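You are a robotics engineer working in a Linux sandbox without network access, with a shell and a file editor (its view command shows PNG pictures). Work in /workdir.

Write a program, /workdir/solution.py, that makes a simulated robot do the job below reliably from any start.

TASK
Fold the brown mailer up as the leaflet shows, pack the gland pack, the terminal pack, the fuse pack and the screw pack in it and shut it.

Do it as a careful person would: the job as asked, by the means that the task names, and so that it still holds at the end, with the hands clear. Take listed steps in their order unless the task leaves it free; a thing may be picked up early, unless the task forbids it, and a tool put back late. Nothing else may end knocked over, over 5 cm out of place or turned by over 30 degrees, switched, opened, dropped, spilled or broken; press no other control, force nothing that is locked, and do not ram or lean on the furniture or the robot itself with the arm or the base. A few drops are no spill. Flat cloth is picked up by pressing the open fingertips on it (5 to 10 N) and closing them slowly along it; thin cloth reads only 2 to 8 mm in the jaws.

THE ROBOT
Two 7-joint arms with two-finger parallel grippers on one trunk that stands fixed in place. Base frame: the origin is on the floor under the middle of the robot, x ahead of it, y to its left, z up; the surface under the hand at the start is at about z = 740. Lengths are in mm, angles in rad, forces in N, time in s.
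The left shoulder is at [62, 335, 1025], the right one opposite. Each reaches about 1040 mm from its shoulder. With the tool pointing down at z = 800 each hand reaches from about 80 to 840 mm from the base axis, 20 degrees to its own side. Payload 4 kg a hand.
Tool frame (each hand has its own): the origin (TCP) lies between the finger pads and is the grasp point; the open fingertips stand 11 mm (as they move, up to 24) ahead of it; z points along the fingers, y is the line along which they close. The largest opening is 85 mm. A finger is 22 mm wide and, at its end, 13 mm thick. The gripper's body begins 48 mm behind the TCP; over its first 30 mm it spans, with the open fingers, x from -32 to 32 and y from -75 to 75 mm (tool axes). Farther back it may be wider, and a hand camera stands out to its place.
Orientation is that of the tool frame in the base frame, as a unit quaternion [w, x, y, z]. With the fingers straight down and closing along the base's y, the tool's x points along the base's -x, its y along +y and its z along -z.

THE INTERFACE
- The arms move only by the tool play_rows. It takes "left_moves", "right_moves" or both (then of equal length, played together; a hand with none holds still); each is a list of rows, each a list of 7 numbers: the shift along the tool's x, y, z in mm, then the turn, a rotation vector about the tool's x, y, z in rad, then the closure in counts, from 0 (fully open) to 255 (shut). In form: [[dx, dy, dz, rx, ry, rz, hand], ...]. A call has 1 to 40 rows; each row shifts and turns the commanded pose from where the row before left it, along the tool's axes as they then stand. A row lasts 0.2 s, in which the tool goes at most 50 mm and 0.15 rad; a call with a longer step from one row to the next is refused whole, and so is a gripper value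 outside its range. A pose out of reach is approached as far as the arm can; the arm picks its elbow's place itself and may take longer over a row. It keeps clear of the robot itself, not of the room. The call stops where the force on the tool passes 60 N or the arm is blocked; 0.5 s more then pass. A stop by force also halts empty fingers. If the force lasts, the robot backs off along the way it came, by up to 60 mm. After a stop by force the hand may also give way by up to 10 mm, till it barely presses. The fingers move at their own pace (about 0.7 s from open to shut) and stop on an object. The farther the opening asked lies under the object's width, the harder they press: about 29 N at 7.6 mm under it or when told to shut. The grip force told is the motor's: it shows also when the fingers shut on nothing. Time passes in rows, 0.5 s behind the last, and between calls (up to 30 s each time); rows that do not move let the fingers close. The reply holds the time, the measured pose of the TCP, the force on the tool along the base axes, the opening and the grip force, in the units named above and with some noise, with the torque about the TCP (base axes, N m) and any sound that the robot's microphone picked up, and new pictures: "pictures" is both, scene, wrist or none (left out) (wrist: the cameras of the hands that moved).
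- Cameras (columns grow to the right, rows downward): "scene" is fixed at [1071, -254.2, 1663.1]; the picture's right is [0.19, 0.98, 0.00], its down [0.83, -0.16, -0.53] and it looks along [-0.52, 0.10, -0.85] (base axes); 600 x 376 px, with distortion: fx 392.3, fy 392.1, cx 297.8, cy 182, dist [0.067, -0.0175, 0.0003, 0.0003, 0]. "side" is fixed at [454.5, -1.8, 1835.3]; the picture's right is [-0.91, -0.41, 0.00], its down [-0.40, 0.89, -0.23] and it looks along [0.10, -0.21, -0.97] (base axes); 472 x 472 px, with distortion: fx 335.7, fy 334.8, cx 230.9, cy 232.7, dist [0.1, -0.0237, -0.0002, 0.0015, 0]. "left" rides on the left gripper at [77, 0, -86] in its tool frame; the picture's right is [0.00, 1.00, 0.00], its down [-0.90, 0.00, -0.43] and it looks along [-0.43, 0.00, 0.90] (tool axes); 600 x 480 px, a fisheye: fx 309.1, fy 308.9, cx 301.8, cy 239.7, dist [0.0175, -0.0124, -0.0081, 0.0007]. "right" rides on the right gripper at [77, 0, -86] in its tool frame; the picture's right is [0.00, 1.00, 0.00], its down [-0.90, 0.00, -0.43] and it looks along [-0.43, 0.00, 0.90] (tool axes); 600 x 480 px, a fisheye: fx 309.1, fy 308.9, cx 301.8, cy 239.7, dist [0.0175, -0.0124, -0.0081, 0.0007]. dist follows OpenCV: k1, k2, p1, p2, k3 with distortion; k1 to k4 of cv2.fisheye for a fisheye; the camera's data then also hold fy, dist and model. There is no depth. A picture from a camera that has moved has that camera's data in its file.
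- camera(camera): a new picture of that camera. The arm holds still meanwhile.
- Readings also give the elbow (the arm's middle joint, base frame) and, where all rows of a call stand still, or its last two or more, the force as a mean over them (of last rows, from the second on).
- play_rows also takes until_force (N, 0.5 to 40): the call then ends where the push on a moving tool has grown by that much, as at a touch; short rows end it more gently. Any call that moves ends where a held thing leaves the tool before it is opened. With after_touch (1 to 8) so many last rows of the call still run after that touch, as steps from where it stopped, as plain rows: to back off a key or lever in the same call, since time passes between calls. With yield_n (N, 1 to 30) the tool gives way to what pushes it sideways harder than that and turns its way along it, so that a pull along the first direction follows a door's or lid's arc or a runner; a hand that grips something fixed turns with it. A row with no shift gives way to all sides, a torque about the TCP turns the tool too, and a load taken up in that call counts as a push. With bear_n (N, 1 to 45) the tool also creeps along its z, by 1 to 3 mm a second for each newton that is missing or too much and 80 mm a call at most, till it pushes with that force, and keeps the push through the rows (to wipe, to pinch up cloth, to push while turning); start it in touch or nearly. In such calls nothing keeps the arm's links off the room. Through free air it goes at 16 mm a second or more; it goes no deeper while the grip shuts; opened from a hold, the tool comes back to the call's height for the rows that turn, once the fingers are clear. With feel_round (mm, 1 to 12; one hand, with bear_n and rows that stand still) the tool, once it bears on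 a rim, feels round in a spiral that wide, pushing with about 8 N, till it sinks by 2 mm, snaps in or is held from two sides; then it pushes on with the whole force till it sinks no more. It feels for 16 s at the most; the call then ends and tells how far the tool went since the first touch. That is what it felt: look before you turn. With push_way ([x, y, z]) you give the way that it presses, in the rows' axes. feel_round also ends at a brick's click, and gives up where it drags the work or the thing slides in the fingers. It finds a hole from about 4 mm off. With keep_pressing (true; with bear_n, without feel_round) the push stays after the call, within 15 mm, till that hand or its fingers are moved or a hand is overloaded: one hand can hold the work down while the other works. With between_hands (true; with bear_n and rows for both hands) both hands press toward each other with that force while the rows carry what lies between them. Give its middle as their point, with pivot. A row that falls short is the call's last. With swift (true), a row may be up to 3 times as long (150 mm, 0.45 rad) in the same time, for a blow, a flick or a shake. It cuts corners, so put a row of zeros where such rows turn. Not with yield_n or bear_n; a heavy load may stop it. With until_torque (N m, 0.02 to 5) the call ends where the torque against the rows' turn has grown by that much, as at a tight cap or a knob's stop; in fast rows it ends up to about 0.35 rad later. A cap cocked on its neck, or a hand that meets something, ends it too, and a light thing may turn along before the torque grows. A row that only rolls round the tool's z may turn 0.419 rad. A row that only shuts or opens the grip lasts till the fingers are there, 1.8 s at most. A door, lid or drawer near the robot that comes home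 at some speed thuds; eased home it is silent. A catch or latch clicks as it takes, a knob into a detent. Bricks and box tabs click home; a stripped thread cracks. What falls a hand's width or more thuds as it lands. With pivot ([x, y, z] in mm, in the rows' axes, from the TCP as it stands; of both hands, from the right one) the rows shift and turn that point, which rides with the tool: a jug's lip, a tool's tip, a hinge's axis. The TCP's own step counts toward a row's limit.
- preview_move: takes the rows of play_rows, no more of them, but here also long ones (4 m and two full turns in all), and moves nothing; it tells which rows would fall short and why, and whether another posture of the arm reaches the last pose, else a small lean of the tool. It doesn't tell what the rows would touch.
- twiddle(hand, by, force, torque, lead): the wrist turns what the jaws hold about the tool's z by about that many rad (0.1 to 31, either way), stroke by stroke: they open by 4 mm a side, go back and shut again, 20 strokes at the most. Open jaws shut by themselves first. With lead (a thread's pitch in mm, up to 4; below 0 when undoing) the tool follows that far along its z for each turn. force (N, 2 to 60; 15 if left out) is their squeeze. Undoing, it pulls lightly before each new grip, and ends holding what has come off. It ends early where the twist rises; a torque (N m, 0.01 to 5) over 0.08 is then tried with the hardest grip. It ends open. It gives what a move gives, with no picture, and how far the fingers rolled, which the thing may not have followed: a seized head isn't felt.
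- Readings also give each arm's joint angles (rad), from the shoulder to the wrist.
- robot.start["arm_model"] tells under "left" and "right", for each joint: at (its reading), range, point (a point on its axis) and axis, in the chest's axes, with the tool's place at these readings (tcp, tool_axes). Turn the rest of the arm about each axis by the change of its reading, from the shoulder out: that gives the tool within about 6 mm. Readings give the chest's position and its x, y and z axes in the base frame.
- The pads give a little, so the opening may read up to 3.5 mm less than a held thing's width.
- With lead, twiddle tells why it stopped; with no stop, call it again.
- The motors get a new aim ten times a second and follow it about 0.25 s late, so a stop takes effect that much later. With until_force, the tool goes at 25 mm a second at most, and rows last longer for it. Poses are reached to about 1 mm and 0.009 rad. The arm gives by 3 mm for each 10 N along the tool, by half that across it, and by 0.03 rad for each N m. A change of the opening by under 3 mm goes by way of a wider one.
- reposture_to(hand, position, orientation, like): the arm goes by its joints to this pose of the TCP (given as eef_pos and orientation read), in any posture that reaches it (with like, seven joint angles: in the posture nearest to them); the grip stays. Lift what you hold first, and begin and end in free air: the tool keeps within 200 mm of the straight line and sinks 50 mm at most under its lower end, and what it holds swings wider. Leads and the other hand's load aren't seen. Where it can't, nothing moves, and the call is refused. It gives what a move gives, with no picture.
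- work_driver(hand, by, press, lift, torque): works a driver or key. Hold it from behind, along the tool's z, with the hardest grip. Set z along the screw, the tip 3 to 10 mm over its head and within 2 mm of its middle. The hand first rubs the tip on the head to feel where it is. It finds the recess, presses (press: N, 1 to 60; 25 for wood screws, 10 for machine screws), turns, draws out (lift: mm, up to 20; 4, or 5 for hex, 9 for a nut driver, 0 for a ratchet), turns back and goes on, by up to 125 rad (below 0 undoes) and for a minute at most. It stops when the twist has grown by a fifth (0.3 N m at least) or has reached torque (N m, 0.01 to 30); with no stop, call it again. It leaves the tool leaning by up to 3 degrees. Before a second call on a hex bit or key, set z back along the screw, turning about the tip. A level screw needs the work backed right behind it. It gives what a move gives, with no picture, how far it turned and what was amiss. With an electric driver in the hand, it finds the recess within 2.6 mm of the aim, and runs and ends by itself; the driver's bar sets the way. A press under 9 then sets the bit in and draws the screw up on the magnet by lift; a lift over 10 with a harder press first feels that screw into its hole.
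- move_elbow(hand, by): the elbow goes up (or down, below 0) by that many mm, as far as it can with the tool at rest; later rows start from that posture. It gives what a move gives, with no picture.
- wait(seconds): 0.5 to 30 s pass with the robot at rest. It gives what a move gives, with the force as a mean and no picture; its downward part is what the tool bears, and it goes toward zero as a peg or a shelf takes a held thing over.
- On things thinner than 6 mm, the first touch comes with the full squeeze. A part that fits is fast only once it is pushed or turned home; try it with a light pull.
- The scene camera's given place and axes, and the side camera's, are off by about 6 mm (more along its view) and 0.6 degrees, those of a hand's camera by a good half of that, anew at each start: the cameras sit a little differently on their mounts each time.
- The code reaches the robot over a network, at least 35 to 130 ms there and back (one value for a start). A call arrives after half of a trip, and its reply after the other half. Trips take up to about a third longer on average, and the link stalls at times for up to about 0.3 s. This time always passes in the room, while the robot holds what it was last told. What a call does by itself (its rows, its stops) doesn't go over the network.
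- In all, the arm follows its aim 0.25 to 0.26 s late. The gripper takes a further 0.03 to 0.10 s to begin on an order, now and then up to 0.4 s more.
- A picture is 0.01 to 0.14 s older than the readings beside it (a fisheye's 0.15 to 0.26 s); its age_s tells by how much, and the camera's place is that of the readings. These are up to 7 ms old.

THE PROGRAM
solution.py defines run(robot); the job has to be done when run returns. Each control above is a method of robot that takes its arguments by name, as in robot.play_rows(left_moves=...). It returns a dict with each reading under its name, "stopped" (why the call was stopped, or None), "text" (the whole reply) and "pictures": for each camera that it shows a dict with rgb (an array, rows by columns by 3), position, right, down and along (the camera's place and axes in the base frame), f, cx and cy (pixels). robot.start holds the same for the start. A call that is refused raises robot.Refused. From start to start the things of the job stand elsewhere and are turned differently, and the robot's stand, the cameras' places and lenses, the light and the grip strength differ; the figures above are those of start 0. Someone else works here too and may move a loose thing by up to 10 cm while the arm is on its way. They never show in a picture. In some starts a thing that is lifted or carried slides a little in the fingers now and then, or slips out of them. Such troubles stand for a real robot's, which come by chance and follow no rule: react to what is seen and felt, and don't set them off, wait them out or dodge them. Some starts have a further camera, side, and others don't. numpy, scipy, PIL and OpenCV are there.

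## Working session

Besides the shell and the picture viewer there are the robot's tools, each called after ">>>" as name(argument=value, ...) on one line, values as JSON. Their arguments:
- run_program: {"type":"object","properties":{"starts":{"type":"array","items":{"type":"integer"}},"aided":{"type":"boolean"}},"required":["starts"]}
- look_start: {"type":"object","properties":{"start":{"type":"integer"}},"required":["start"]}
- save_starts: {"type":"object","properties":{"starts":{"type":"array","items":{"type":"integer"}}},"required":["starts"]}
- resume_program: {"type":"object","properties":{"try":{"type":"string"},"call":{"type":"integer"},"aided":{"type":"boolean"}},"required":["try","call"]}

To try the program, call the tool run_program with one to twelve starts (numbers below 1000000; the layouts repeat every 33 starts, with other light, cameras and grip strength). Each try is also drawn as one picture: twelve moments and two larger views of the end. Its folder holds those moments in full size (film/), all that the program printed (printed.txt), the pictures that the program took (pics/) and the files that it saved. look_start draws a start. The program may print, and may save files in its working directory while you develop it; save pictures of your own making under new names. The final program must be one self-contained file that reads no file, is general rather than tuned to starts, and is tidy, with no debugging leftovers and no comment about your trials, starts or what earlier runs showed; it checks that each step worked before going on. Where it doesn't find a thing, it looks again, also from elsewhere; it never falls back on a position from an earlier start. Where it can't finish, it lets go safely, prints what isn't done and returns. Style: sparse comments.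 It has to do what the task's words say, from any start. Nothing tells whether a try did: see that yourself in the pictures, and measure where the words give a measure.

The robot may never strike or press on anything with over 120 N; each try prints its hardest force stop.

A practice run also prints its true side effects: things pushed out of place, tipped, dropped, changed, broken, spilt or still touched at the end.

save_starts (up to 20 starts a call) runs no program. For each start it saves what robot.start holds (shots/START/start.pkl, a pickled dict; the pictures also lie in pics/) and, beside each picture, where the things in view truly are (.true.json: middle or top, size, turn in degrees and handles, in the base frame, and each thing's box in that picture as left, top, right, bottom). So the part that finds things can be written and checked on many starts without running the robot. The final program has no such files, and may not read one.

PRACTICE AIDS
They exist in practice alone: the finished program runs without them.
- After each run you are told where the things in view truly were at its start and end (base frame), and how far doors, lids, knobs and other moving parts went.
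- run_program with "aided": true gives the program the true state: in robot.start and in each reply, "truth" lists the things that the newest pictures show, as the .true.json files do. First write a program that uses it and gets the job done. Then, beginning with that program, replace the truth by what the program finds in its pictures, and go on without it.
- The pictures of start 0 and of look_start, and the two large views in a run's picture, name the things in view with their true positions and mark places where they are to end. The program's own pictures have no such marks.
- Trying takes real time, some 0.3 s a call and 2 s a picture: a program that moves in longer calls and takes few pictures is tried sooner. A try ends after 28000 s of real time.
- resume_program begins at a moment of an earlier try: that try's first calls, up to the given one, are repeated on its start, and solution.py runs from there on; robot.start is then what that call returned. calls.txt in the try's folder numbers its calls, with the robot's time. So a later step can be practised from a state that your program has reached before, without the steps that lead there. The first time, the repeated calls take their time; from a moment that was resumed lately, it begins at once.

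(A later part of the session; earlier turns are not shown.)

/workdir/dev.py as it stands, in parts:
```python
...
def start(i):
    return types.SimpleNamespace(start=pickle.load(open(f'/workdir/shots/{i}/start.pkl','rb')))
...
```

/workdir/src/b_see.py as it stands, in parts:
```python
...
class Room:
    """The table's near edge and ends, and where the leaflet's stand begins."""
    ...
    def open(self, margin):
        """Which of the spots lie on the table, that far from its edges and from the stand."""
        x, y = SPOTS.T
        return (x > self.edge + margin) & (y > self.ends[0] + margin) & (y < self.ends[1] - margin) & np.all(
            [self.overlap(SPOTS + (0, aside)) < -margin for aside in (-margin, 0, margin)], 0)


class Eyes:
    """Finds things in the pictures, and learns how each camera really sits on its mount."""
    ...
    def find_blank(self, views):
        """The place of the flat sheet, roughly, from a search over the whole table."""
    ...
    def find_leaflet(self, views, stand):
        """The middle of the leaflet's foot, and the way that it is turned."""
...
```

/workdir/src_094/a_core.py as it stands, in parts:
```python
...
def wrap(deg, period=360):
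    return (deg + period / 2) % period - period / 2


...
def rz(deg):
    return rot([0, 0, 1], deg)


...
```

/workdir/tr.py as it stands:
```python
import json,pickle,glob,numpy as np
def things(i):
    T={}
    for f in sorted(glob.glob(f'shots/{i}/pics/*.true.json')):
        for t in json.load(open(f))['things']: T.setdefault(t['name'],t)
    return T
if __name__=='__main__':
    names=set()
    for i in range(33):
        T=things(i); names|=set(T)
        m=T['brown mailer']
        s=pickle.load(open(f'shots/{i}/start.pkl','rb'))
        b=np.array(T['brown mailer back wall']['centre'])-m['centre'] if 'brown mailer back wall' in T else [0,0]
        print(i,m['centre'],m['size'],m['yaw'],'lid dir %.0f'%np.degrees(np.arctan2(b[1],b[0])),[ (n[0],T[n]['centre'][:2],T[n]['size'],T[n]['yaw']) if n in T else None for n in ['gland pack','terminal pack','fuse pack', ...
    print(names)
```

>>> run_program(starts=[2,6,17,23,30], aided=true)

```text
start 2: the program ran to its end; ended at 986 s after 519 calls; force stops 0; side effects: none; picture: runs/095_start2/film.png
truly, at the start (base frame, mm): brown mailer middle [541.0, -36.0, 743.0], turned -50.0 degrees; gland pack middle [467.0, 319.0, 751.0], turned 54.0 degrees; brown mailer inside top [544.0, -34.0, 744.0], turned -50.0 degrees; terminal pack middle [358.0, -182.0, 750.0], turned 171.0 degrees; fuse pack middle [311.0, 215.0, 749.0], turned 128.0 degrees; screw pack middle [524.0, -334.0, 749.0], turned 159.0 degrees; brown mailer left back ear middle [530.0, 123.0, 742.0], turned to 1.0 degrees (shut 90.0, open 0.0); brown mailer left lid wing middle [612.0, 175.0, 743.0], turned to 0.7 degrees (shut 90.0, open 0.0); brown mailer left wall top middle [432.0, 94.0, 741.0], turned to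 0.1 degrees (shut 90.0, open 0.0); brown mailer left inner wall middle [409.0, 120.0, 742.0], turned to 0.0 degrees (shut 90.0, open 0.0); brown mailer left outer wall middle [454.0, 67.0, 741.0], turned to 0.7 degrees (shut 90.0, open 0.0); brown mailer right front ear middle [552.0, -195.0, 745.0], turned to -0.2 degrees (shut 90.0, open 0.0); brown mailer back wall middle [614.0, 25.0, 743.0], turned to -0.0 degrees (shut 90.0, open 0.0); brown mailer lid middle [686.0, 86.0, 744.0], turned to 1.0 degrees (shut 90.0, open 0.0); brown mailer front wall middle [468.0, -98.0, 743.0], turned to 0.1 degrees (shut 90.0, open 0.0); brown mailer left front ear middle [386.0, 1.0, 742.0], turned to 0.8 degrees (shut 90.0, open 0.0)
truly, at the end (base frame, mm): brown mailer middle [467.0, 0.0, 741.0], turned 89.0 degrees; brown mailer left wall top middle [464.0, -100.0, 804.0], turned to 90.5 degrees (shut 90.0, open 0.0); brown mailer right wall top middle [469.0, 101.0, 805.0], turned to 90.2 degrees (shut 90.0, open 0.0); brown mailer left outer wall middle [464.0, -103.0, 773.0], turned to 89.6 degrees (shut 90.0, open 0.0); brown mailer right outer wall middle [469.0, 104.0, 773.0], turned to 89.6 degrees (shut 90.0, open 0.0); brown mailer left lid wing middle [462.0, -92.0, 781.0], turned to 88.1 degrees (shut 90.0, open 0.0); brown mailer right lid wing middle [466.0, 93.0, 781.0], turned to 88.9 degrees (shut 90.0, open 0.0); brown mailer left inner wall middle [464.0, -96.0, 773.0], turned to 89.7 degrees (shut 90.0, open 0.0); brown mailer right inner wall middle [469.0, 97.0, 773.0], turned to 89.2 degrees (shut 90.0, open 0.0); brown mailer lid middle [463.0, 1.0, 805.0], turned to 91.9 degrees (shut 90.0, open 0.0); brown mailer back wall middle [401.0, 2.0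, 773.0], turned to 87.8 degrees (shut 90.0, open 0.0); brown mailer tuck flap middle [526.0, -1.0, 777.0], turned to 87.6 degrees (shut 90.0, open 0.0); brown mailer front wall middle [530.0, -1.0, 773.0], turned to 91.2 degrees (shut 90.0, open 0.0)
truly, parts that move: brown mailer left back ear turns from 90 (shut) to 0 (open) degrees: 1 at the start, -47.6 to 154.4 on the way, 90 at the end; brown mailer left lid wing turns from 90 (shut) to 0 (open) degrees: 0.7 at the start, 0.1 to 94.8 on the way, 88.1 at the end; brown mailer left wall top turns from 90 (shut) to 0 (open) degrees: 0.1 at the start, -1.3 to 98.6 on the way, 90.5 at the end; brown mailer left inner wall turns from 90 (shut) to 0 (open) degrees: 0 at the start, 0 to 109.4 on the way, 89.7 at the end; brown mailer left outer wall turns from 90 (shut) to 0 (open) degrees: 0.7 at the start, -0.2 to 90.4 on the way, 89.6 at the end; brown mailer right front ear turns from 90 (shut) to 0 (open) degrees: -0.2 at the start, -31.5 to 156.5 on the way, 89.6 at the end; brown mailer back wall turns from 90 (shut) to 0 (open) degrees: -0 at the start, -0.2 to 152.8 on the way, 87.8 at the end; brown mailer lid turns from 90 (shut) to 0 (open) degrees: 1 at the start, -0.1 to 91.9 on the way, 91.9 at the end
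reached shut

start 6: the program ran to its end; ended at 857 s after 445 calls; force stops 0; side effects: none; picture: runs/095_start6/film.png
truly, at the start (base frame, mm): brown mailer middle [611.0, 115.0, 743.0], turned -126.0 degrees; gland pack middle [426.0, 230.0, 751.0], turned -89.0 degrees; brown mailer inside top [614.0, 112.0, 745.0], turned -126.0 degrees; terminal pack middle [630.0, -135.0, 750.0], turned -121.0 degrees; fuse pack middle [439.0, 482.0, 749.0], turned -76.0 degrees; screw pack middle [445.0, -126.0, 749.0], turned 70.0 degrees; brown mailer right inner wall middle [492.0, -51.0, 742.0], turned to 0.1 degrees (shut 90.0, open 0.0); brown mailer right wall top middle [512.0, -24.0, 742.0], turned to 0.2 degrees (shut 90.0, open 0.0); brown mailer right outer wall middle [533.0, 5.0, 742.0], turned to 0.8 degrees (shut 90.0, open 0.0); brown mailer right front ear middle [460.0, 65.0, 742.0], turned to 0.9 degrees (shut 90.0, open 0.0); brown mailer right back ear middle [613.0, -45.0, 742.0], turned to 1.0 degrees (shut 90.0, open 0.0); brown mailer front wall middle [534.0, 170.0, 743.0], turned to 0.0 degrees (shut 90.0, open 0.0); brown mailer left front ear middle [609.0, 274.0, 745.0], turned to -0.4 degrees (shut 90.0, open 0.0); brown mailer right lid wing middle [699.0, -90.0, 742.0], turned to 1.1 degrees (shut 90.0, open 0.0); brown mailer back wall middle [689.0, 59.0, 743.0], turned to -0.1 degrees (shut 90.0, open 0.0); brown mailer left outer wall middle [690.0, 224.0, 745.0], turned to -0.7 degrees (shut 90.0, open 0.0)
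truly, at the end (base frame, mm): brown mailer middle [469.0, 0.0, 741.0], turned 90.0 degrees; brown mailer left wall top middle [469.0, -100.0, 805.0], turned to 90.2 degrees (shut 90.0, open 0.0); brown mailer right wall top middle [469.0, 100.0, 804.0], turned to 92.0 degrees (shut 90.0, open 0.0); brown mailer left outer wall middle [469.0, -104.0, 773.0], turned to 89.6 degrees (shut 90.0, open 0.0); brown mailer right outer wall middle [469.0, 103.0, 773.0], turned to 89.6 degrees (shut 90.0, open 0.0); brown mailer left lid wing middle [465.0, -93.0, 781.0], turned to 88.3 degrees (shut 90.0, open 0.0); brown mailer left inner wall middle [469.0, -97.0, 773.0], turned to 89.8 degrees (shut 90.0, open 0.0); brown mailer right lid wing middle [465.0, 92.0, 781.0], turned to 89.0 degrees (shut 90.0, open 0.0); brown mailer right inner wall middle [469.0, 96.0, 773.0], turned to 87.3 degrees (shut 90.0, open 0.0); brown mailer right front ear middle [504.0, 100.0, 771.0], turned to 89.6 degrees (shut 90.0, open 0.0); brown mailer lid middle [464.0, 0.0, 805.0], turned to 92.8 degrees (shut 90.0, open 0.0); brown mailer back wall middle [403.0, 0.0, 773.0], turned to 86.8 degrees (shut 90.0, open 0.0); brown mailer tuck flap middle [528.0, 0.0, 777.0], turned to 86.5 degrees (shut 90.0, open 0.0); brown mailer front wall middle [532.0, 0.0, 773.0], turned to 91.0 degrees (shut 90.0, open 0.0)
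truly, parts that move: brown mailer right inner wall turns from 90 (shut) to 0 (open) degrees: 0.1 at the start, 0 to 109 on the way, 87.3 at the end; brown mailer right wall top turns from 90 (shut) to 0 (open) degrees: 0.2 at the start, -0.1 to 98.5 on the way, 92 at the end; brown mailer right outer wall turns from 90 (shut) to 0 (open) degrees: 0.8 at the start, -0.1 to 90.5 on the way, 89.6 at the end; brown mailer right front ear turns from 90 (shut) to 0 (open) degrees: 0.9 at the start, -27.9 to 160.6 on the way, 89.6 at the end; brown mailer right back ear turns from 90 (shut) to 0 (open) degrees: 1 at the start, -42.3 to 158.7 on the way, 89.5 at the end; brown mailer front wall turns from 90 (shut) to 0 (open) degrees: 0 at the start, 0 to 147 on the way, 91 at the end; brown mailer left front ear turns from 90 (shut) to 0 (open) degrees: -0.4 at the start, -27.9 to 159.1 on the way, 90 at the end; brown mailer right lid wing turns from 90 (shut) to 0 (open) degrees: 1.1 at the start, 0.1 to 94.8 on the way, 89 at the end
reached shut

start 17: the program ran to its end; ended at 1037 s after 528 calls; force stops 0; side effects: none; picture: runs/095_start17/film.png
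truly, at the start (base frame, mm): brown mailer middle [562.0, -2.0, 742.0], turned -53.0 degrees; gland pack middle [401.0, 307.0, 751.0], turned 3.0 degrees; brown mailer inside top [565.0, 0.0, 744.0], turned -53.0 degrees; terminal pack middle [396.0, -143.0, 750.0], turned 79.0 degrees; fuse pack middle [494.0, 343.0, 749.0], turned -98.0 degrees; screw pack middle [502.0, -322.0, 749.0], turned 42.0 degrees; brown mailer left inner wall middle [440.0, 161.0, 743.0], turned to 0.1 degrees (shut 90.0, open 0.0); brown mailer left back ear middle [561.0, 157.0, 743.0], turned to -0.2 degrees (shut 90.0, open 0.0); brown mailer left wall top middle [460.0, 134.0, 743.0], turned to -0.1 degrees (shut 90.0, open 0.0); brown mailer right front ear middle [563.0, -162.0, 742.0], turned to 0.7 degrees (shut 90.0, open 0.0); brown mailer left outer wall middle [481.0, 106.0, 743.0], turned to -0.4 degrees (shut 90.0, open 0.0); brown mailer left lid wing middle [646.0, 204.0, 745.0], turned to 0.0 degrees (shut 90.0, open 0.0); brown mailer front wall middle [485.0, -59.0, 742.0], turned to 0.1 degrees (shut 90.0, open 0.0); brown mailer right outer wall middle [642.0, -111.0, 742.0], turned to 0.4 degrees (shut 90.0, open 0.0); brown mailer right wall top middle [663.0, -139.0, 742.0], turned to 0.1 degrees (shut 90.0, open 0.0); brown mailer right inner wall middle [683.0, -166.0, 742.0], turned to 0.1 degrees (shut 90.0, open 0.0)
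truly, at the end (base frame, mm): brown mailer right wall top middle [469.0, 101.0, 805.0], turned to 90.4 degrees (shut 90.0, open 0.0); brown mailer left wall top middle [464.0, -100.0, 804.0], turned to 90.4 degrees (shut 90.0, open 0.0); brown mailer right outer wall middle [469.0, 104.0, 773.0], turned to 89.6 degrees (shut 90.0, open 0.0); brown mailer left outer wall middle [464.0, -103.0, 773.0], turned to 89.6 degrees (shut 90.0, open 0.0); brown mailer right lid wing middle [465.0, 93.0, 781.0], turned to 89.0 degrees (shut 90.0, open 0.0); brown mailer left lid wing middle [461.0, -92.0, 781.0], turned to 88.8 degrees (shut 90.0, open 0.0); brown mailer right inner wall middle [469.0, 97.0, 773.0], turned to 89.0 degrees (shut 90.0, open 0.0); brown mailer left inner wall middle [464.0, -96.0, 773.0], turned to 89.1 degrees (shut 90.0, open 0.0); brown mailer right front ear middle [504.0, 100.0, 771.0], turned to 89.6 degrees (shut 90.0, open 0.0); brown mailer lid middle [462.0, 1.0, 804.0], turned to 93.3 degrees (shut 90.0, open 0.0); brown mailer back wall middle [401.0, 2.0, 773.0], turned to 86.9 degrees (shut 90.0, open 0.0); brown mailer tuck flap middle [526.0, -1.0, 776.0], turned to 86.1 degrees (shut 90.0, open 0.0); brown mailer front wall middle [530.0, -1.0, 773.0], turned to 91.2 degrees (shut 90.0, open 0.0)
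truly, parts that move: brown mailer left inner wall turns from 90 (shut) to 0 (open) degrees: 0.1 at the start, 0.1 to 104.8 on the way, 89.1 at the end; brown mailer left back ear turns from 90 (shut) to 0 (open) degrees: -0.2 at the start, -30.4 to 156.6 on the way, 89.8 at the end; brown mailer left wall top turns from 90 (shut) to 0 (open) degrees: -0.1 at the start, -0.8 to 98.1 on the way, 90.4 at the end; brown mailer right front ear turns from 90 (shut) to 0 (open) degrees: 0.7 at the start, -28.5 to 161.9 on the way, 89.6 at the end; brown mailer left outer wall turns from 90 (shut) to 0 (open) degrees: -0.4 at the start, -1 to 90.5 on the way, 89.6 at the end; brown mailer left lid wing turns from 90 (shut) to 0 (open) degrees: 0 at the start, -0.6 to 95.1 on the way, 88.8 at the end; brown mailer front wall turns from 90 (shut) to 0 (open) degrees: 0.1 at the start, 0 to 147.2 on the way, 91.2 at the end; brown mailer right outer wall turns from 90 (shut) to 0 (open) degrees: 0.4 at the start, -0.1 to 90.5 on the way, 89.6 at the end
AGAIN the screw pack isn't held as it should be t325
AGAIN stopped in row 9 (right hand): the held thing left the tool; the commanded pose is now the measured one t892
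reached shut

start 23: the program ran to its end; ended at 1264 s after 686 calls; force stops 0; side effects: none; picture: runs/095_start23/film.png
truly, at the start (base frame, mm): brown mailer middle [520.0, -58.0, 742.0], turned -71.0 degrees; gland pack middle [565.0, 323.0, 751.0], turned 124.0 degrees; brown mailer inside top [524.0, -57.0, 744.0], turned -71.0 degrees; terminal pack middle [465.0, -302.0, 750.0], turned 41.0 degrees; fuse pack middle [510.0, 239.0, 749.0], turned -21.0 degrees; screw pack middle [619.0, -413.0, 749.0], turned -49.0 degrees; brown mailer left inner wall middle [453.0, 135.0, 742.0], turned to 0.0 degrees (shut 90.0, open 0.0); brown mailer left wall top middle [464.0, 102.0, 742.0], turned to 0.0 degrees (shut 90.0, open 0.0); brown mailer left back ear middle [567.0, 94.0, 742.0], turned to -0.0 degrees (shut 90.0, open 0.0); brown mailer left outer wall middle [476.0, 69.0, 742.0], turned to 0.2 degrees (shut 90.0, open 0.0); brown mailer right front ear middle [473.0, -211.0, 742.0], turned to -0.0 degrees (shut 90.0, open 0.0); brown mailer right outer wall middle [564.0, -186.0, 742.0], turned to -0.6 degrees (shut 90.0, open 0.0); brown mailer right wall top middle [575.0, -219.0, 742.0], turned to -0.0 degrees (shut 90.0, open 0.0); brown mailer left lid wing middle [663.0, 113.0, 743.0], turned to -0.0 degrees (shut 90.0, open 0.0); brown mailer right inner wall middle [587.0, -251.0, 742.0], turned to 0.2 degrees (shut 90.0, open 0.0); brown mailer left front ear middle [389.0, 33.0, 742.0], turned to 0.5 degrees (shut 90.0, open 0.0)
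truly, at the end (base frame, mm): brown mailer right wall top middle [471.0, 100.0, 804.0], turned to 91.7 degrees (shut 90.0, open 0.0); brown mailer left wall top middle [464.0, -100.0, 804.0], turned to 90.6 degrees (shut 90.0, open 0.0); brown mailer right outer wall middle [471.0, 104.0, 773.0], turned to 89.6 degrees (shut 90.0, open 0.0); brown mailer left outer wall middle [464.0, -103.0, 773.0], turned to 89.6 degrees (shut 90.0, open 0.0); brown mailer right lid wing middle [467.0, 93.0, 781.0], turned to 89.0 degrees (shut 90.0, open 0.0); brown mailer right inner wall middle [471.0, 96.0, 773.0], turned to 87.6 degrees (shut 90.0, open 0.0); brown mailer left lid wing middle [460.0, -92.0, 781.0], turned to 88.8 degrees (shut 90.0, open 0.0); brown mailer left inner wall middle [464.0, -96.0, 773.0], turned to 89.0 degrees (shut 90.0, open 0.0); brown mailer lid middle [462.0, 0.0, 804.0], turned to 93.6 degrees (shut 90.0, open 0.0); brown mailer back wall middle [402.0, 3.0, 773.0], turned to 86.5 degrees (shut 90.0, open 0.0); brown mailer tuck flap middle [526.0, -2.0, 776.0], turned to 85.7 degrees (shut 90.0, open 0.0); brown mailer front wall middle [531.0, -2.0, 773.0], turned to 91.1 degrees (shut 90.0, open 0.0); leaflet middle [883.0, -327.0, 873.0], turned -139.0 degrees
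truly, parts that move: brown mailer left inner wall turns from 90 (shut) to 0 (open) degrees: 0 at the start, -0.2 to 109.5 on the way, 89 at the end; brown mailer left wall top turns from 90 (shut) to 0 (open) degrees: 0 at the start, -1 to 98.5 on the way, 90.6 at the end; brown mailer left back ear turns from 90 (shut) to 0 (open) degrees: -0 at the start, -28.1 to 154.4 on the way, 90 at the end; brown mailer left outer wall turns from 90 (shut) to 0 (open) degrees: 0.2 at the start, -0.9 to 90.5 on the way, 89.6 at the end; brown mailer right front ear turns from 90 (shut) to 0 (open) degrees: -0 at the start, -27.9 to 159.7 on the way, 89.6 at the end; brown mailer right outer wall turns from 90 (shut) to 0 (open) degrees: -0.6 at the start, -26.4 to 90.5 on the way, 89.6 at the end; brown mailer right wall top turns from 90 (shut) to 0 (open) degrees: -0 at the start, -3.8 to 98 on the way, 91.7 at the end; brown mailer left lid wing turns from 90 (shut) to 0 (open) degrees: -0 at the start, -0.1 to 95.5 on the way, 88.8 at the end
AGAIN stopped in row 11 (right hand): the force on the tool changed by as much as was asked; the commanded pos t1067
AGAIN stopped in row 7 (left hand): the held thing left the tool; the commanded pose is now the measured one t1093
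reached shut

start 30: the program ran to its end; ended at 1272 s after 577 calls; force stops 0; side effects: none; picture: runs/095_start30/film.png
truly, at the start (base frame, mm): brown mailer middle [580.0, -104.0, 742.0], turned -107.0 degrees; gland pack middle [351.0, 262.0, 751.0], turned 119.0 degrees; brown mailer inside top [584.0, -105.0, 744.0], turned -107.0 degrees; terminal pack middle [586.0, -457.0, 750.0], turned -147.0 degrees; fuse pack middle [495.0, 255.0, 749.0], turned 150.0 degrees; screw pack middle [395.0, 32.0, 749.0], turned -33.0 degrees; brown mailer left front ear middle [527.0, 47.0, 742.0], turned to 0.2 degrees (shut 90.0, open 0.0); brown mailer left inner wall middle [639.0, 91.0, 742.0], turned to 0.0 degrees (shut 90.0, open 0.0); brown mailer left wall top middle [629.0, 59.0, 742.0], turned to 0.0 degrees (shut 90.0, open 0.0); brown mailer right inner wall middle [520.0, -299.0, 743.0], turned to -0.0 degrees (shut 90.0, open 0.0); brown mailer left outer wall middle [619.0, 25.0, 742.0], turned to 0.1 degrees (shut 90.0, open 0.0); brown mailer right wall top middle [530.0, -266.0, 743.0], turned to -0.0 degrees (shut 90.0, open 0.0); brown mailer right front ear middle [452.0, -199.0, 742.0], turned to -0.0 degrees (shut 90.0, open 0.0); brown mailer right outer wall middle [541.0, -233.0, 743.0], turned to -0.1 degrees (shut 90.0, open 0.0); brown mailer right back ear middle [633.0, -254.0, 743.0], turned to -0.0 degrees (shut 90.0, open 0.0); brown mailer front wall middle [489.0, -76.0, 742.0], turned to 0.0 degrees (shut 90.0, open 0.0)
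truly, at the end (base frame, mm): brown mailer right wall top middle [472.0, 101.0, 804.0], turned to 92.0 degrees (shut 90.0, open 0.0); brown mailer left wall top middle [469.0, -99.0, 805.0], turned to 89.0 degrees (shut 90.0, open 0.0); brown mailer right outer wall middle [472.0, 105.0, 773.0], turned to 89.6 degrees (shut 90.0, open 0.0); brown mailer left outer wall middle [469.0, -102.0, 773.0], turned to 89.6 degrees (shut 90.0, open 0.0); brown mailer right lid wing middle [469.0, 93.0, 780.0], turned to 89.0 degrees (shut 90.0, open 0.0); brown mailer left lid wing middle [465.0, -92.0, 780.0], turned to 88.4 degrees (shut 90.0, open 0.0); brown mailer right inner wall middle [472.0, 97.0, 773.0], turned to 87.4 degrees (shut 90.0, open 0.0); brown mailer left inner wall middle [469.0, -96.0, 774.0], turned to 91.0 degrees (shut 90.0, open 0.0); brown mailer right front ear middle [507.0, 101.0, 771.0], turned to 89.6 degrees (shut 90.0, open 0.0); brown mailer lid middle [466.0, 1.0, 804.0], turned to 93.0 degrees (shut 90.0, open 0.0); brown mailer back wall middle [405.0, 2.0, 773.0], turned to 87.5 degrees (shut 90.0, open 0.0); brown mailer tuck flap middle [530.0, 0.0, 775.0], turned to 86.4 degrees (shut 90.0, open 0.0); brown mailer front wall middle [534.0, 0.0, 773.0], turned to 91.2 degrees (shut 90.0, open 0.0)
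truly, parts that move: brown mailer left front ear turns from 90 (shut) to 0 (open) degrees: 0.2 at the start, -29.2 to 156.1 on the way, 89.9 at the end; brown mailer left inner wall turns from 90 (shut) to 0 (open) degrees: 0 at the start, -0.1 to 107.8 on the way, 91 at the end; brown mailer left wall top turns from 90 (shut) to 0 (open) degrees: 0 at the start, -0.4 to 98.4 on the way, 89 at the end; brown mailer right inner wall turns from 90 (shut) to 0 (open) degrees: -0 at the start, -0 to 109.7 on the way, 87.4 at the end; brown mailer left outer wall turns from 90 (shut) to 0 (open) degrees: 0.1 at the start, -0.2 to 90.4 on the way, 89.6 at the end; brown mailer right wall top turns from 90 (shut) to 0 (open) degrees: -0 at the start, -0.1 to 98.2 on the way, 92 at the end; brown mailer right front ear turns from 90 (shut) to 0 (open) degrees: -0 at the start, -29.2 to 160.7 on the way, 89.6 at the end; brown mailer right outer wall turns from 90 (shut) to 0 (open) degrees: -0.1 at the start, -0.1 to 90.5 on the way, 89.6 at the end
AGAIN the gland pack isn't held as it should be t531
AGAIN stopped in row 11 (right hand): the force on the tool changed by as much as was asked; the commanded pos t1106
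reached shut
```

```bash
cd /workdir; cp -r src src_095; for k in 2 6 17 23 30; do echo == $k; awk '/^-- front/{exit}{print}' runs/095_start$k/log.txt | grep -E "^(DEPTH|PURCH|push|AGAIN|-- home)" | awk '/^push/{n++; last=$0; if(n==6){print; last=""}; next}{if(last!="")print last; last="";n=0; print}' | awk '/^DEPTH/{keep=$0;next}{if(keep)print keep;keep="";print}END{if(keep)print keep}' | cut -c1-90; done
```

```text
== 2
DEPTH 15 (810.0 86.2 -1.3) (555.1 -40.4 315.1) t20
PURCHASE across 29 cost -0 1 (446.5 128.4) (810.7 115.6)
push t50 at 55.4 hold 11.4 F20,7 H6,31 573,-28 y-40
push t114 at 134.9 hold 16.5 F22,10 H14,32 590,-42 y-46
DEPTH 20 (851.0 15.0 -33.2) (560.6 -35.9 298.3) t180
PURCHASE across -170 cost -1 1 (472.1 58.8) (757.8 -127.4)
push t208 at 33.9 hold 12.4 F18,3 H7,31 569,-43 y-61
push t242 at 117.8 hold 15.2 F5,1 H11,34 578,-48 y-61
DEPTH -9 (881.6 -12.8 -12.5) (577.1 -47.6 299.1) t272
-- home
DEPTH -229 (883.0 -7.5 -11.0) (506.0 0.0 88.0) t438
== 6
DEPTH 25 (859.5 52.5 6.0) (583.3 87.1 241.8) t20
PURCHASE across -45 cost -0 -1 (534.2 -29.7) (864.2 7.7)
push t51 at 28.7 hold 11.9 F20,4 H8,31 584,85 y-116
push t87 at 104.2 hold 15.3 F0,0 H12,34 599,92 y-117
DEPTH -37 (928.1 73.5 22.2) (599.1 92.8 243.3) t117
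-- home
DEPTH -264 (935.5 69.0 21.0) (506.0 6.0 92.0) t318
== 17
DEPTH 34 (801.4 22.5 7.8) (530.9 6.4 307.4) t18
PURCHASE across 110 cost 0 1 (428.6 85.9) (786.4 131.8)
push t49 at 27.0 hold 12.2 F22,12 H10,31 516,18 y-52
push t150 at 130.8 hold 10.9 F15,5 H9,33 538,3 y-57
DEPTH 15 (803.4 15.0 -27.8) (542.2 0.4 301.9) t164
PURCHASE across -15 cost -1 1 (459.8 180.0) (796.3 1.5)
push t190 at 31.5 hold 10.9 F20,3 H7,32 557,-4 y-57
push t223 at 117.6 hold 15.3 F0,0 H13,35 585,-17 y-57
DEPTH -28 (892.0 -15.0 -11.8) (585.9 -16.9 303.4) t251
-- home
AGAIN the screw pack isn't held as it should be t325  | 585,-17,742 y-57 t0 | (-371.6 84.8
DEPTH -229 (890.5 -21.0 -12.0) (506.0 0.0 92.0) t449
== 23
DEPTH 58 (751.6 -127.5 -13.0) (517.8 -53.5 287.7) t18
PURCHASE across 119 cost -1 1 (465.4 61.4) (778.5 -11.2)
push t46 at 58.3 hold 12.0 F21,14 H8,32 525,-55 y-75
push t179 at 128.8 hold 17.1 F25,15 H15,32 575,-75 y-75
DEPTH 53 (775.6 -243.8 -39.5) (575.5 -94.5 260.9) t273
PURCHASE across 86 cost -0 1 (571.7 33.0) (830.0 -177.7)
push t298 at 98.1 hold 11.0 F14,6 H1,30 680,-173 y-97
push t299 at 103.0 hold 14.2 F21,8 H8,30 683,-175 y-97
DEPTH 45 (739.5 -157.5 -36.5) (507.8 -41.6 265.3) t344
PURCHASE across 161 cost -2 1 (559.1 169.0) (835.1 -28.3)
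push t368 at 46.0 hold 11.7 F18,5 H6,31 515,-30 y-95
push t407 at 147.4 hold 17.5 F20,8 H16,32 529,-39 y-93
DEPTH 20 (771.5 -176.2 -65.5) (534.2 -43.5 264.1) t422
PURCHASE across -43 cost -0 1 (579.1 148.9) (732.8 -193.9)
push t448 at 42.9 hold 11.2 F19,5 H6,31 547,-57 y-97
push t461 at 118.4 hold 15.9 F1,0 H13,34 555,-71 y-96
DEPTH -35 (822.4 -253.5 -49.5) (556.1 -71.5 263.5) t489
-- home
DEPTH -177 (819.6 -253.5 -50.0) (506.0 0.0 92.0) t716
== 30
DEPTH 51 (853.9 -32.2 -6.3) (579.7 -106.2 252.5) t22
PURCHASE across -126 cost 4 1 (485.6 -118.4) (840.1 -157.4)
push t50 at 34.9 hold 11.9 F21,5 H7,31 593,-106 y-106
push t481 at 115.9 hold 4.6 F27,11 H-1,33 600,-95 y-101
DEPTH -6 (983.1 -26.2 -24.3) (600.1 -95.5 258.7) t510
-- home
AGAIN the gland pack isn't held as it should be t531 lFE=1 rFE=1 | 600,-94,742 y-101 t0 | 
DEPTH -287 (983.0 -18.8 -23.7) (506.0 0.0 92.0) t730
```

View /workdir/runs/095_start23/film.png

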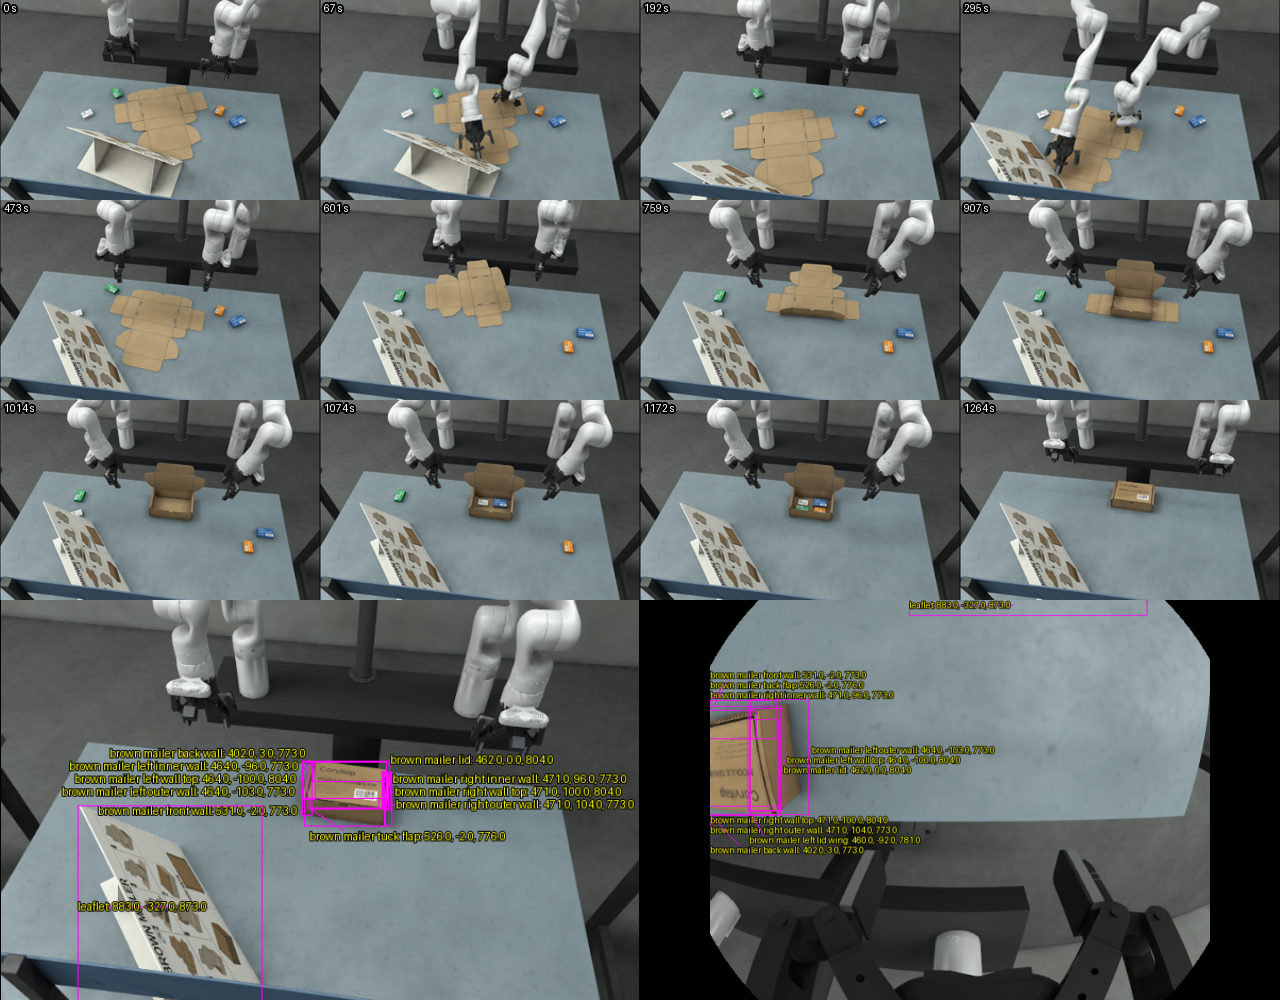

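```bash
cd /workdir && ls shots | sort -n | tr '\n' ' '; grep ROOM runs/095_start{2,6,17,23,30}/log.txt | awk -F: '!s[$1]++'; cat > t23.py <<'E'
from dev import *
import os
for i in sorted(map(int,os.listdir('shots'))):
    eyes=Eyes(start(i)); v=eyes.first; room=Room(v,eyes.find_blank(v)); l=eyes.find_leaflet(v,room.stand)
    t=things(i); t=t.get('leaflet') if isinstance(t,dict) else next((x for x in t if x['name']=='leaflet'),None)
    if t:
        yaw=wrap(t['yaw']+90); d=rz(l[2]).T@np.r_[np.array(t['centre'][:2])-l[:2],0]
        print(i,room.stand,l.round(),'mid in frame',d[:2].round(),'dyaw %.1f'%(l[2]-yaw))
    else: print(i,room.stand,l.round())
E
python3 t23.py 2>&1 | tail -50; grep -n "SHOULDER\|^TIP\|^def reaching" -A0 src/*.py | head; grep -n "def reaching" -A12 src/*.py
```

```text
0 1 2 3 4 5 6 7 8 9 10 11 12 13 14 15 16 17 18 19 20 21 22 23 24 25 26 27 28 29 30 31 32 34 35 36 37 38 39 40 41 42 43 45 46 48 49 50 54 87 120 153 186 runs/095_start2/log.txt:ROOM 250 [-595  705] 810 11.0
runs/095_start6/log.txt:ROOM 345 [-545  700] 840 28.0
runs/095_start17/log.txt:ROOM 295 [-650  655] 770 40.0
runs/095_start23/log.txt:ROOM 345 [-750  540] 715 53.0
runs/095_start30/log.txt:ROOM 295 [-650  635] 845 45.0
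3 840 [848. 110.  -3.]
4 845 [ 827. -154.    8.]
5 705 [756.  90.  16.]
6 870 [885.  49.   2.]
7 965 [976.  38.  -4.]
8 805 [806. -79.  -2.]
9 875 [888.  11.   5.]
10 850 [865. -19.   4.]
11 715 [ 753. -165.  -15.]
12 815 [817. -60.  -2.]
13 895 [934.  76. -10.]
14 790 [806. -90.  -8.]
15 800 [820.  30.   8.]
16 930 [ 956. -107.   -6.]
17 810 [833.  11.   5.]
18 660 [712. 158.  17.]
19 845 [857.  14.  -1.]
20 745 [776. -60. -13.]
21 805 [855. 154.  14.]
22 785 [ 813. -165.    4.]
23 720 [ 765. -124.  -14.]
24 860 [852.  38.  -2.]
25 860 [880. -19.  10.]
26 905 [933. -90.  -5.]
27 785 [785. -94.   2.]
28 775 [810.   8.  13.]
29 810 [839.  41.  10.]
30 840 [856. -39.  -5.]
31 870 [884.  46.  -6.]
32 920 [942.   8.  -8.]
34 755 [772. -21.   7.]
35 790 [817.  77.   7.]
36 845 [855. 112.  -3.]
37 815 [ 834. -150.    5.]
38 705 [753.  94.  16.]
39 875 [890.  51.   1.]
40 970 [980.  45.  -4.]
41 810 [808. -75.   0.]
42 875 [893.  15.   2.]
43 835 [853. -30.   4.]
45 810 [813. -50.  -2.]
46 900 [935.  82. -12.]
48 800 [814.  30.   7.]
49 935 [ 960. -116.   -5.]
50 805 [829.   8.   7.]
54 850 [864. 150.  16.]
87 810 [856. 152.  16.]
120 805 [853. 158.  15.]
153 810 [859. 161.  17.]
186 805 [853. 154.  13.]
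src/c_fold.py:5:TIP, OPEN_TIP = 24.0, 11.0
--
src/d_pack.py:3:SHOULDER = {"left": (62, 335, 1025), "right": (62, -335, 1025)}
--
src/d_pack.py:7:def reaching(hand, point, az, ahead):
--
src/d_pack.py:9:    back = SHOULDER[hand] - np.add(point, (0, 0, 310))
--
src/d_pack.py:31:    R = rot(axis, -25) @ tool(az, np.interp(np.hypot(*(SHOULDER[hand][:2] - foot[:2])), (300, 640), (-12, 25)), az + 180)
--
src/d_pack.py:7:def reaching(hand, point, az, ahead):
src/d_pack.py-8-    """The fingertips on a point and pointing down, or leaned toward the shoulder where it is far."""
src/d_pack.py-9-    back = SHOULDER[hand] - np.add(point, (0, 0, 310))
src/d_pack.py-10-    lean = max(0, np.linalg.norm(back) - 695) / 5.2
src/d_pack.py-11-    R = tool(az, lean, np.degrees(np.arctan2(back[1], back[0])))
src/d_pack.py-12-    return np.add(point, (0, 0, 10 * cs(lean)[1])) - ahead * R[:, 2], R
src/d_pack.py-13-
src/d_pack.py-14-
src/d_pack.py-15-def feel_height(arms, hand, x, y, yaw, lowest):
src/d_pack.py-16-    def at(height):
src/d_pack.py-17-        return reaching(hand, (x, y, TABLE + height), wrap(yaw + 90, 180), TIP) + (SHUT,)
src/d_pack.py-18-
src/d_pack.py-19-    arms.go(hand, at(85), hold=2)
```

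```bash
cd /workdir && grep "^push" runs/095_start30/log.txt | awk 'NR%5==0' | tail -9; python3 - <<'E'
from PIL import Image
import glob,numpy as np
f=sorted(glob.glob('runs/095_start30/pics/*_s[ci]*.png')); print(len(f)); 
side=[x for x in f if 'side' in x] or [x for x in f if 'scene' in x]
sc=[x for x in f if 'scene' in x]
ims=[Image.open(x).convert('RGB') for x in (sc[0],sc[3],side[0],side[3])]
W=Image.new('RGB',(1200,376+472)); [W.paste(im,((i%2)*600,(i//2)*376)) for i,im in enumerate(ims)]; W.save('/tmp/a.png')
E
```

```text
push t213 at 60.5 hold 17.1 F27,7 H15,32 601,-106 y-105
push t248 at 64.9 hold 17.6 F26,7 H14,33 602,-106 y-105
push t282 at 69.4 hold 17.8 F27,7 H14,32 602,-106 y-105
push t317 at 73.5 hold 17.9 F26,7 H14,32 603,-106 y-105
push t352 at 80.5 hold 17.4 F27,8 H14,31 604,-106 y-105
push t387 at 103.5 hold 4.6 F16,8 H-2,34 600,-95 y-101
push t411 at 114.5 hold 4.6 F26,11 H-2,34 600,-95 y-101
push t446 at 115.0 hold 4.6 F27,12 H-2,34 600,-95 y-101
push t481 at 115.9 hold 4.6 F27,11 H-1,33 600,-95 y-101
52
```

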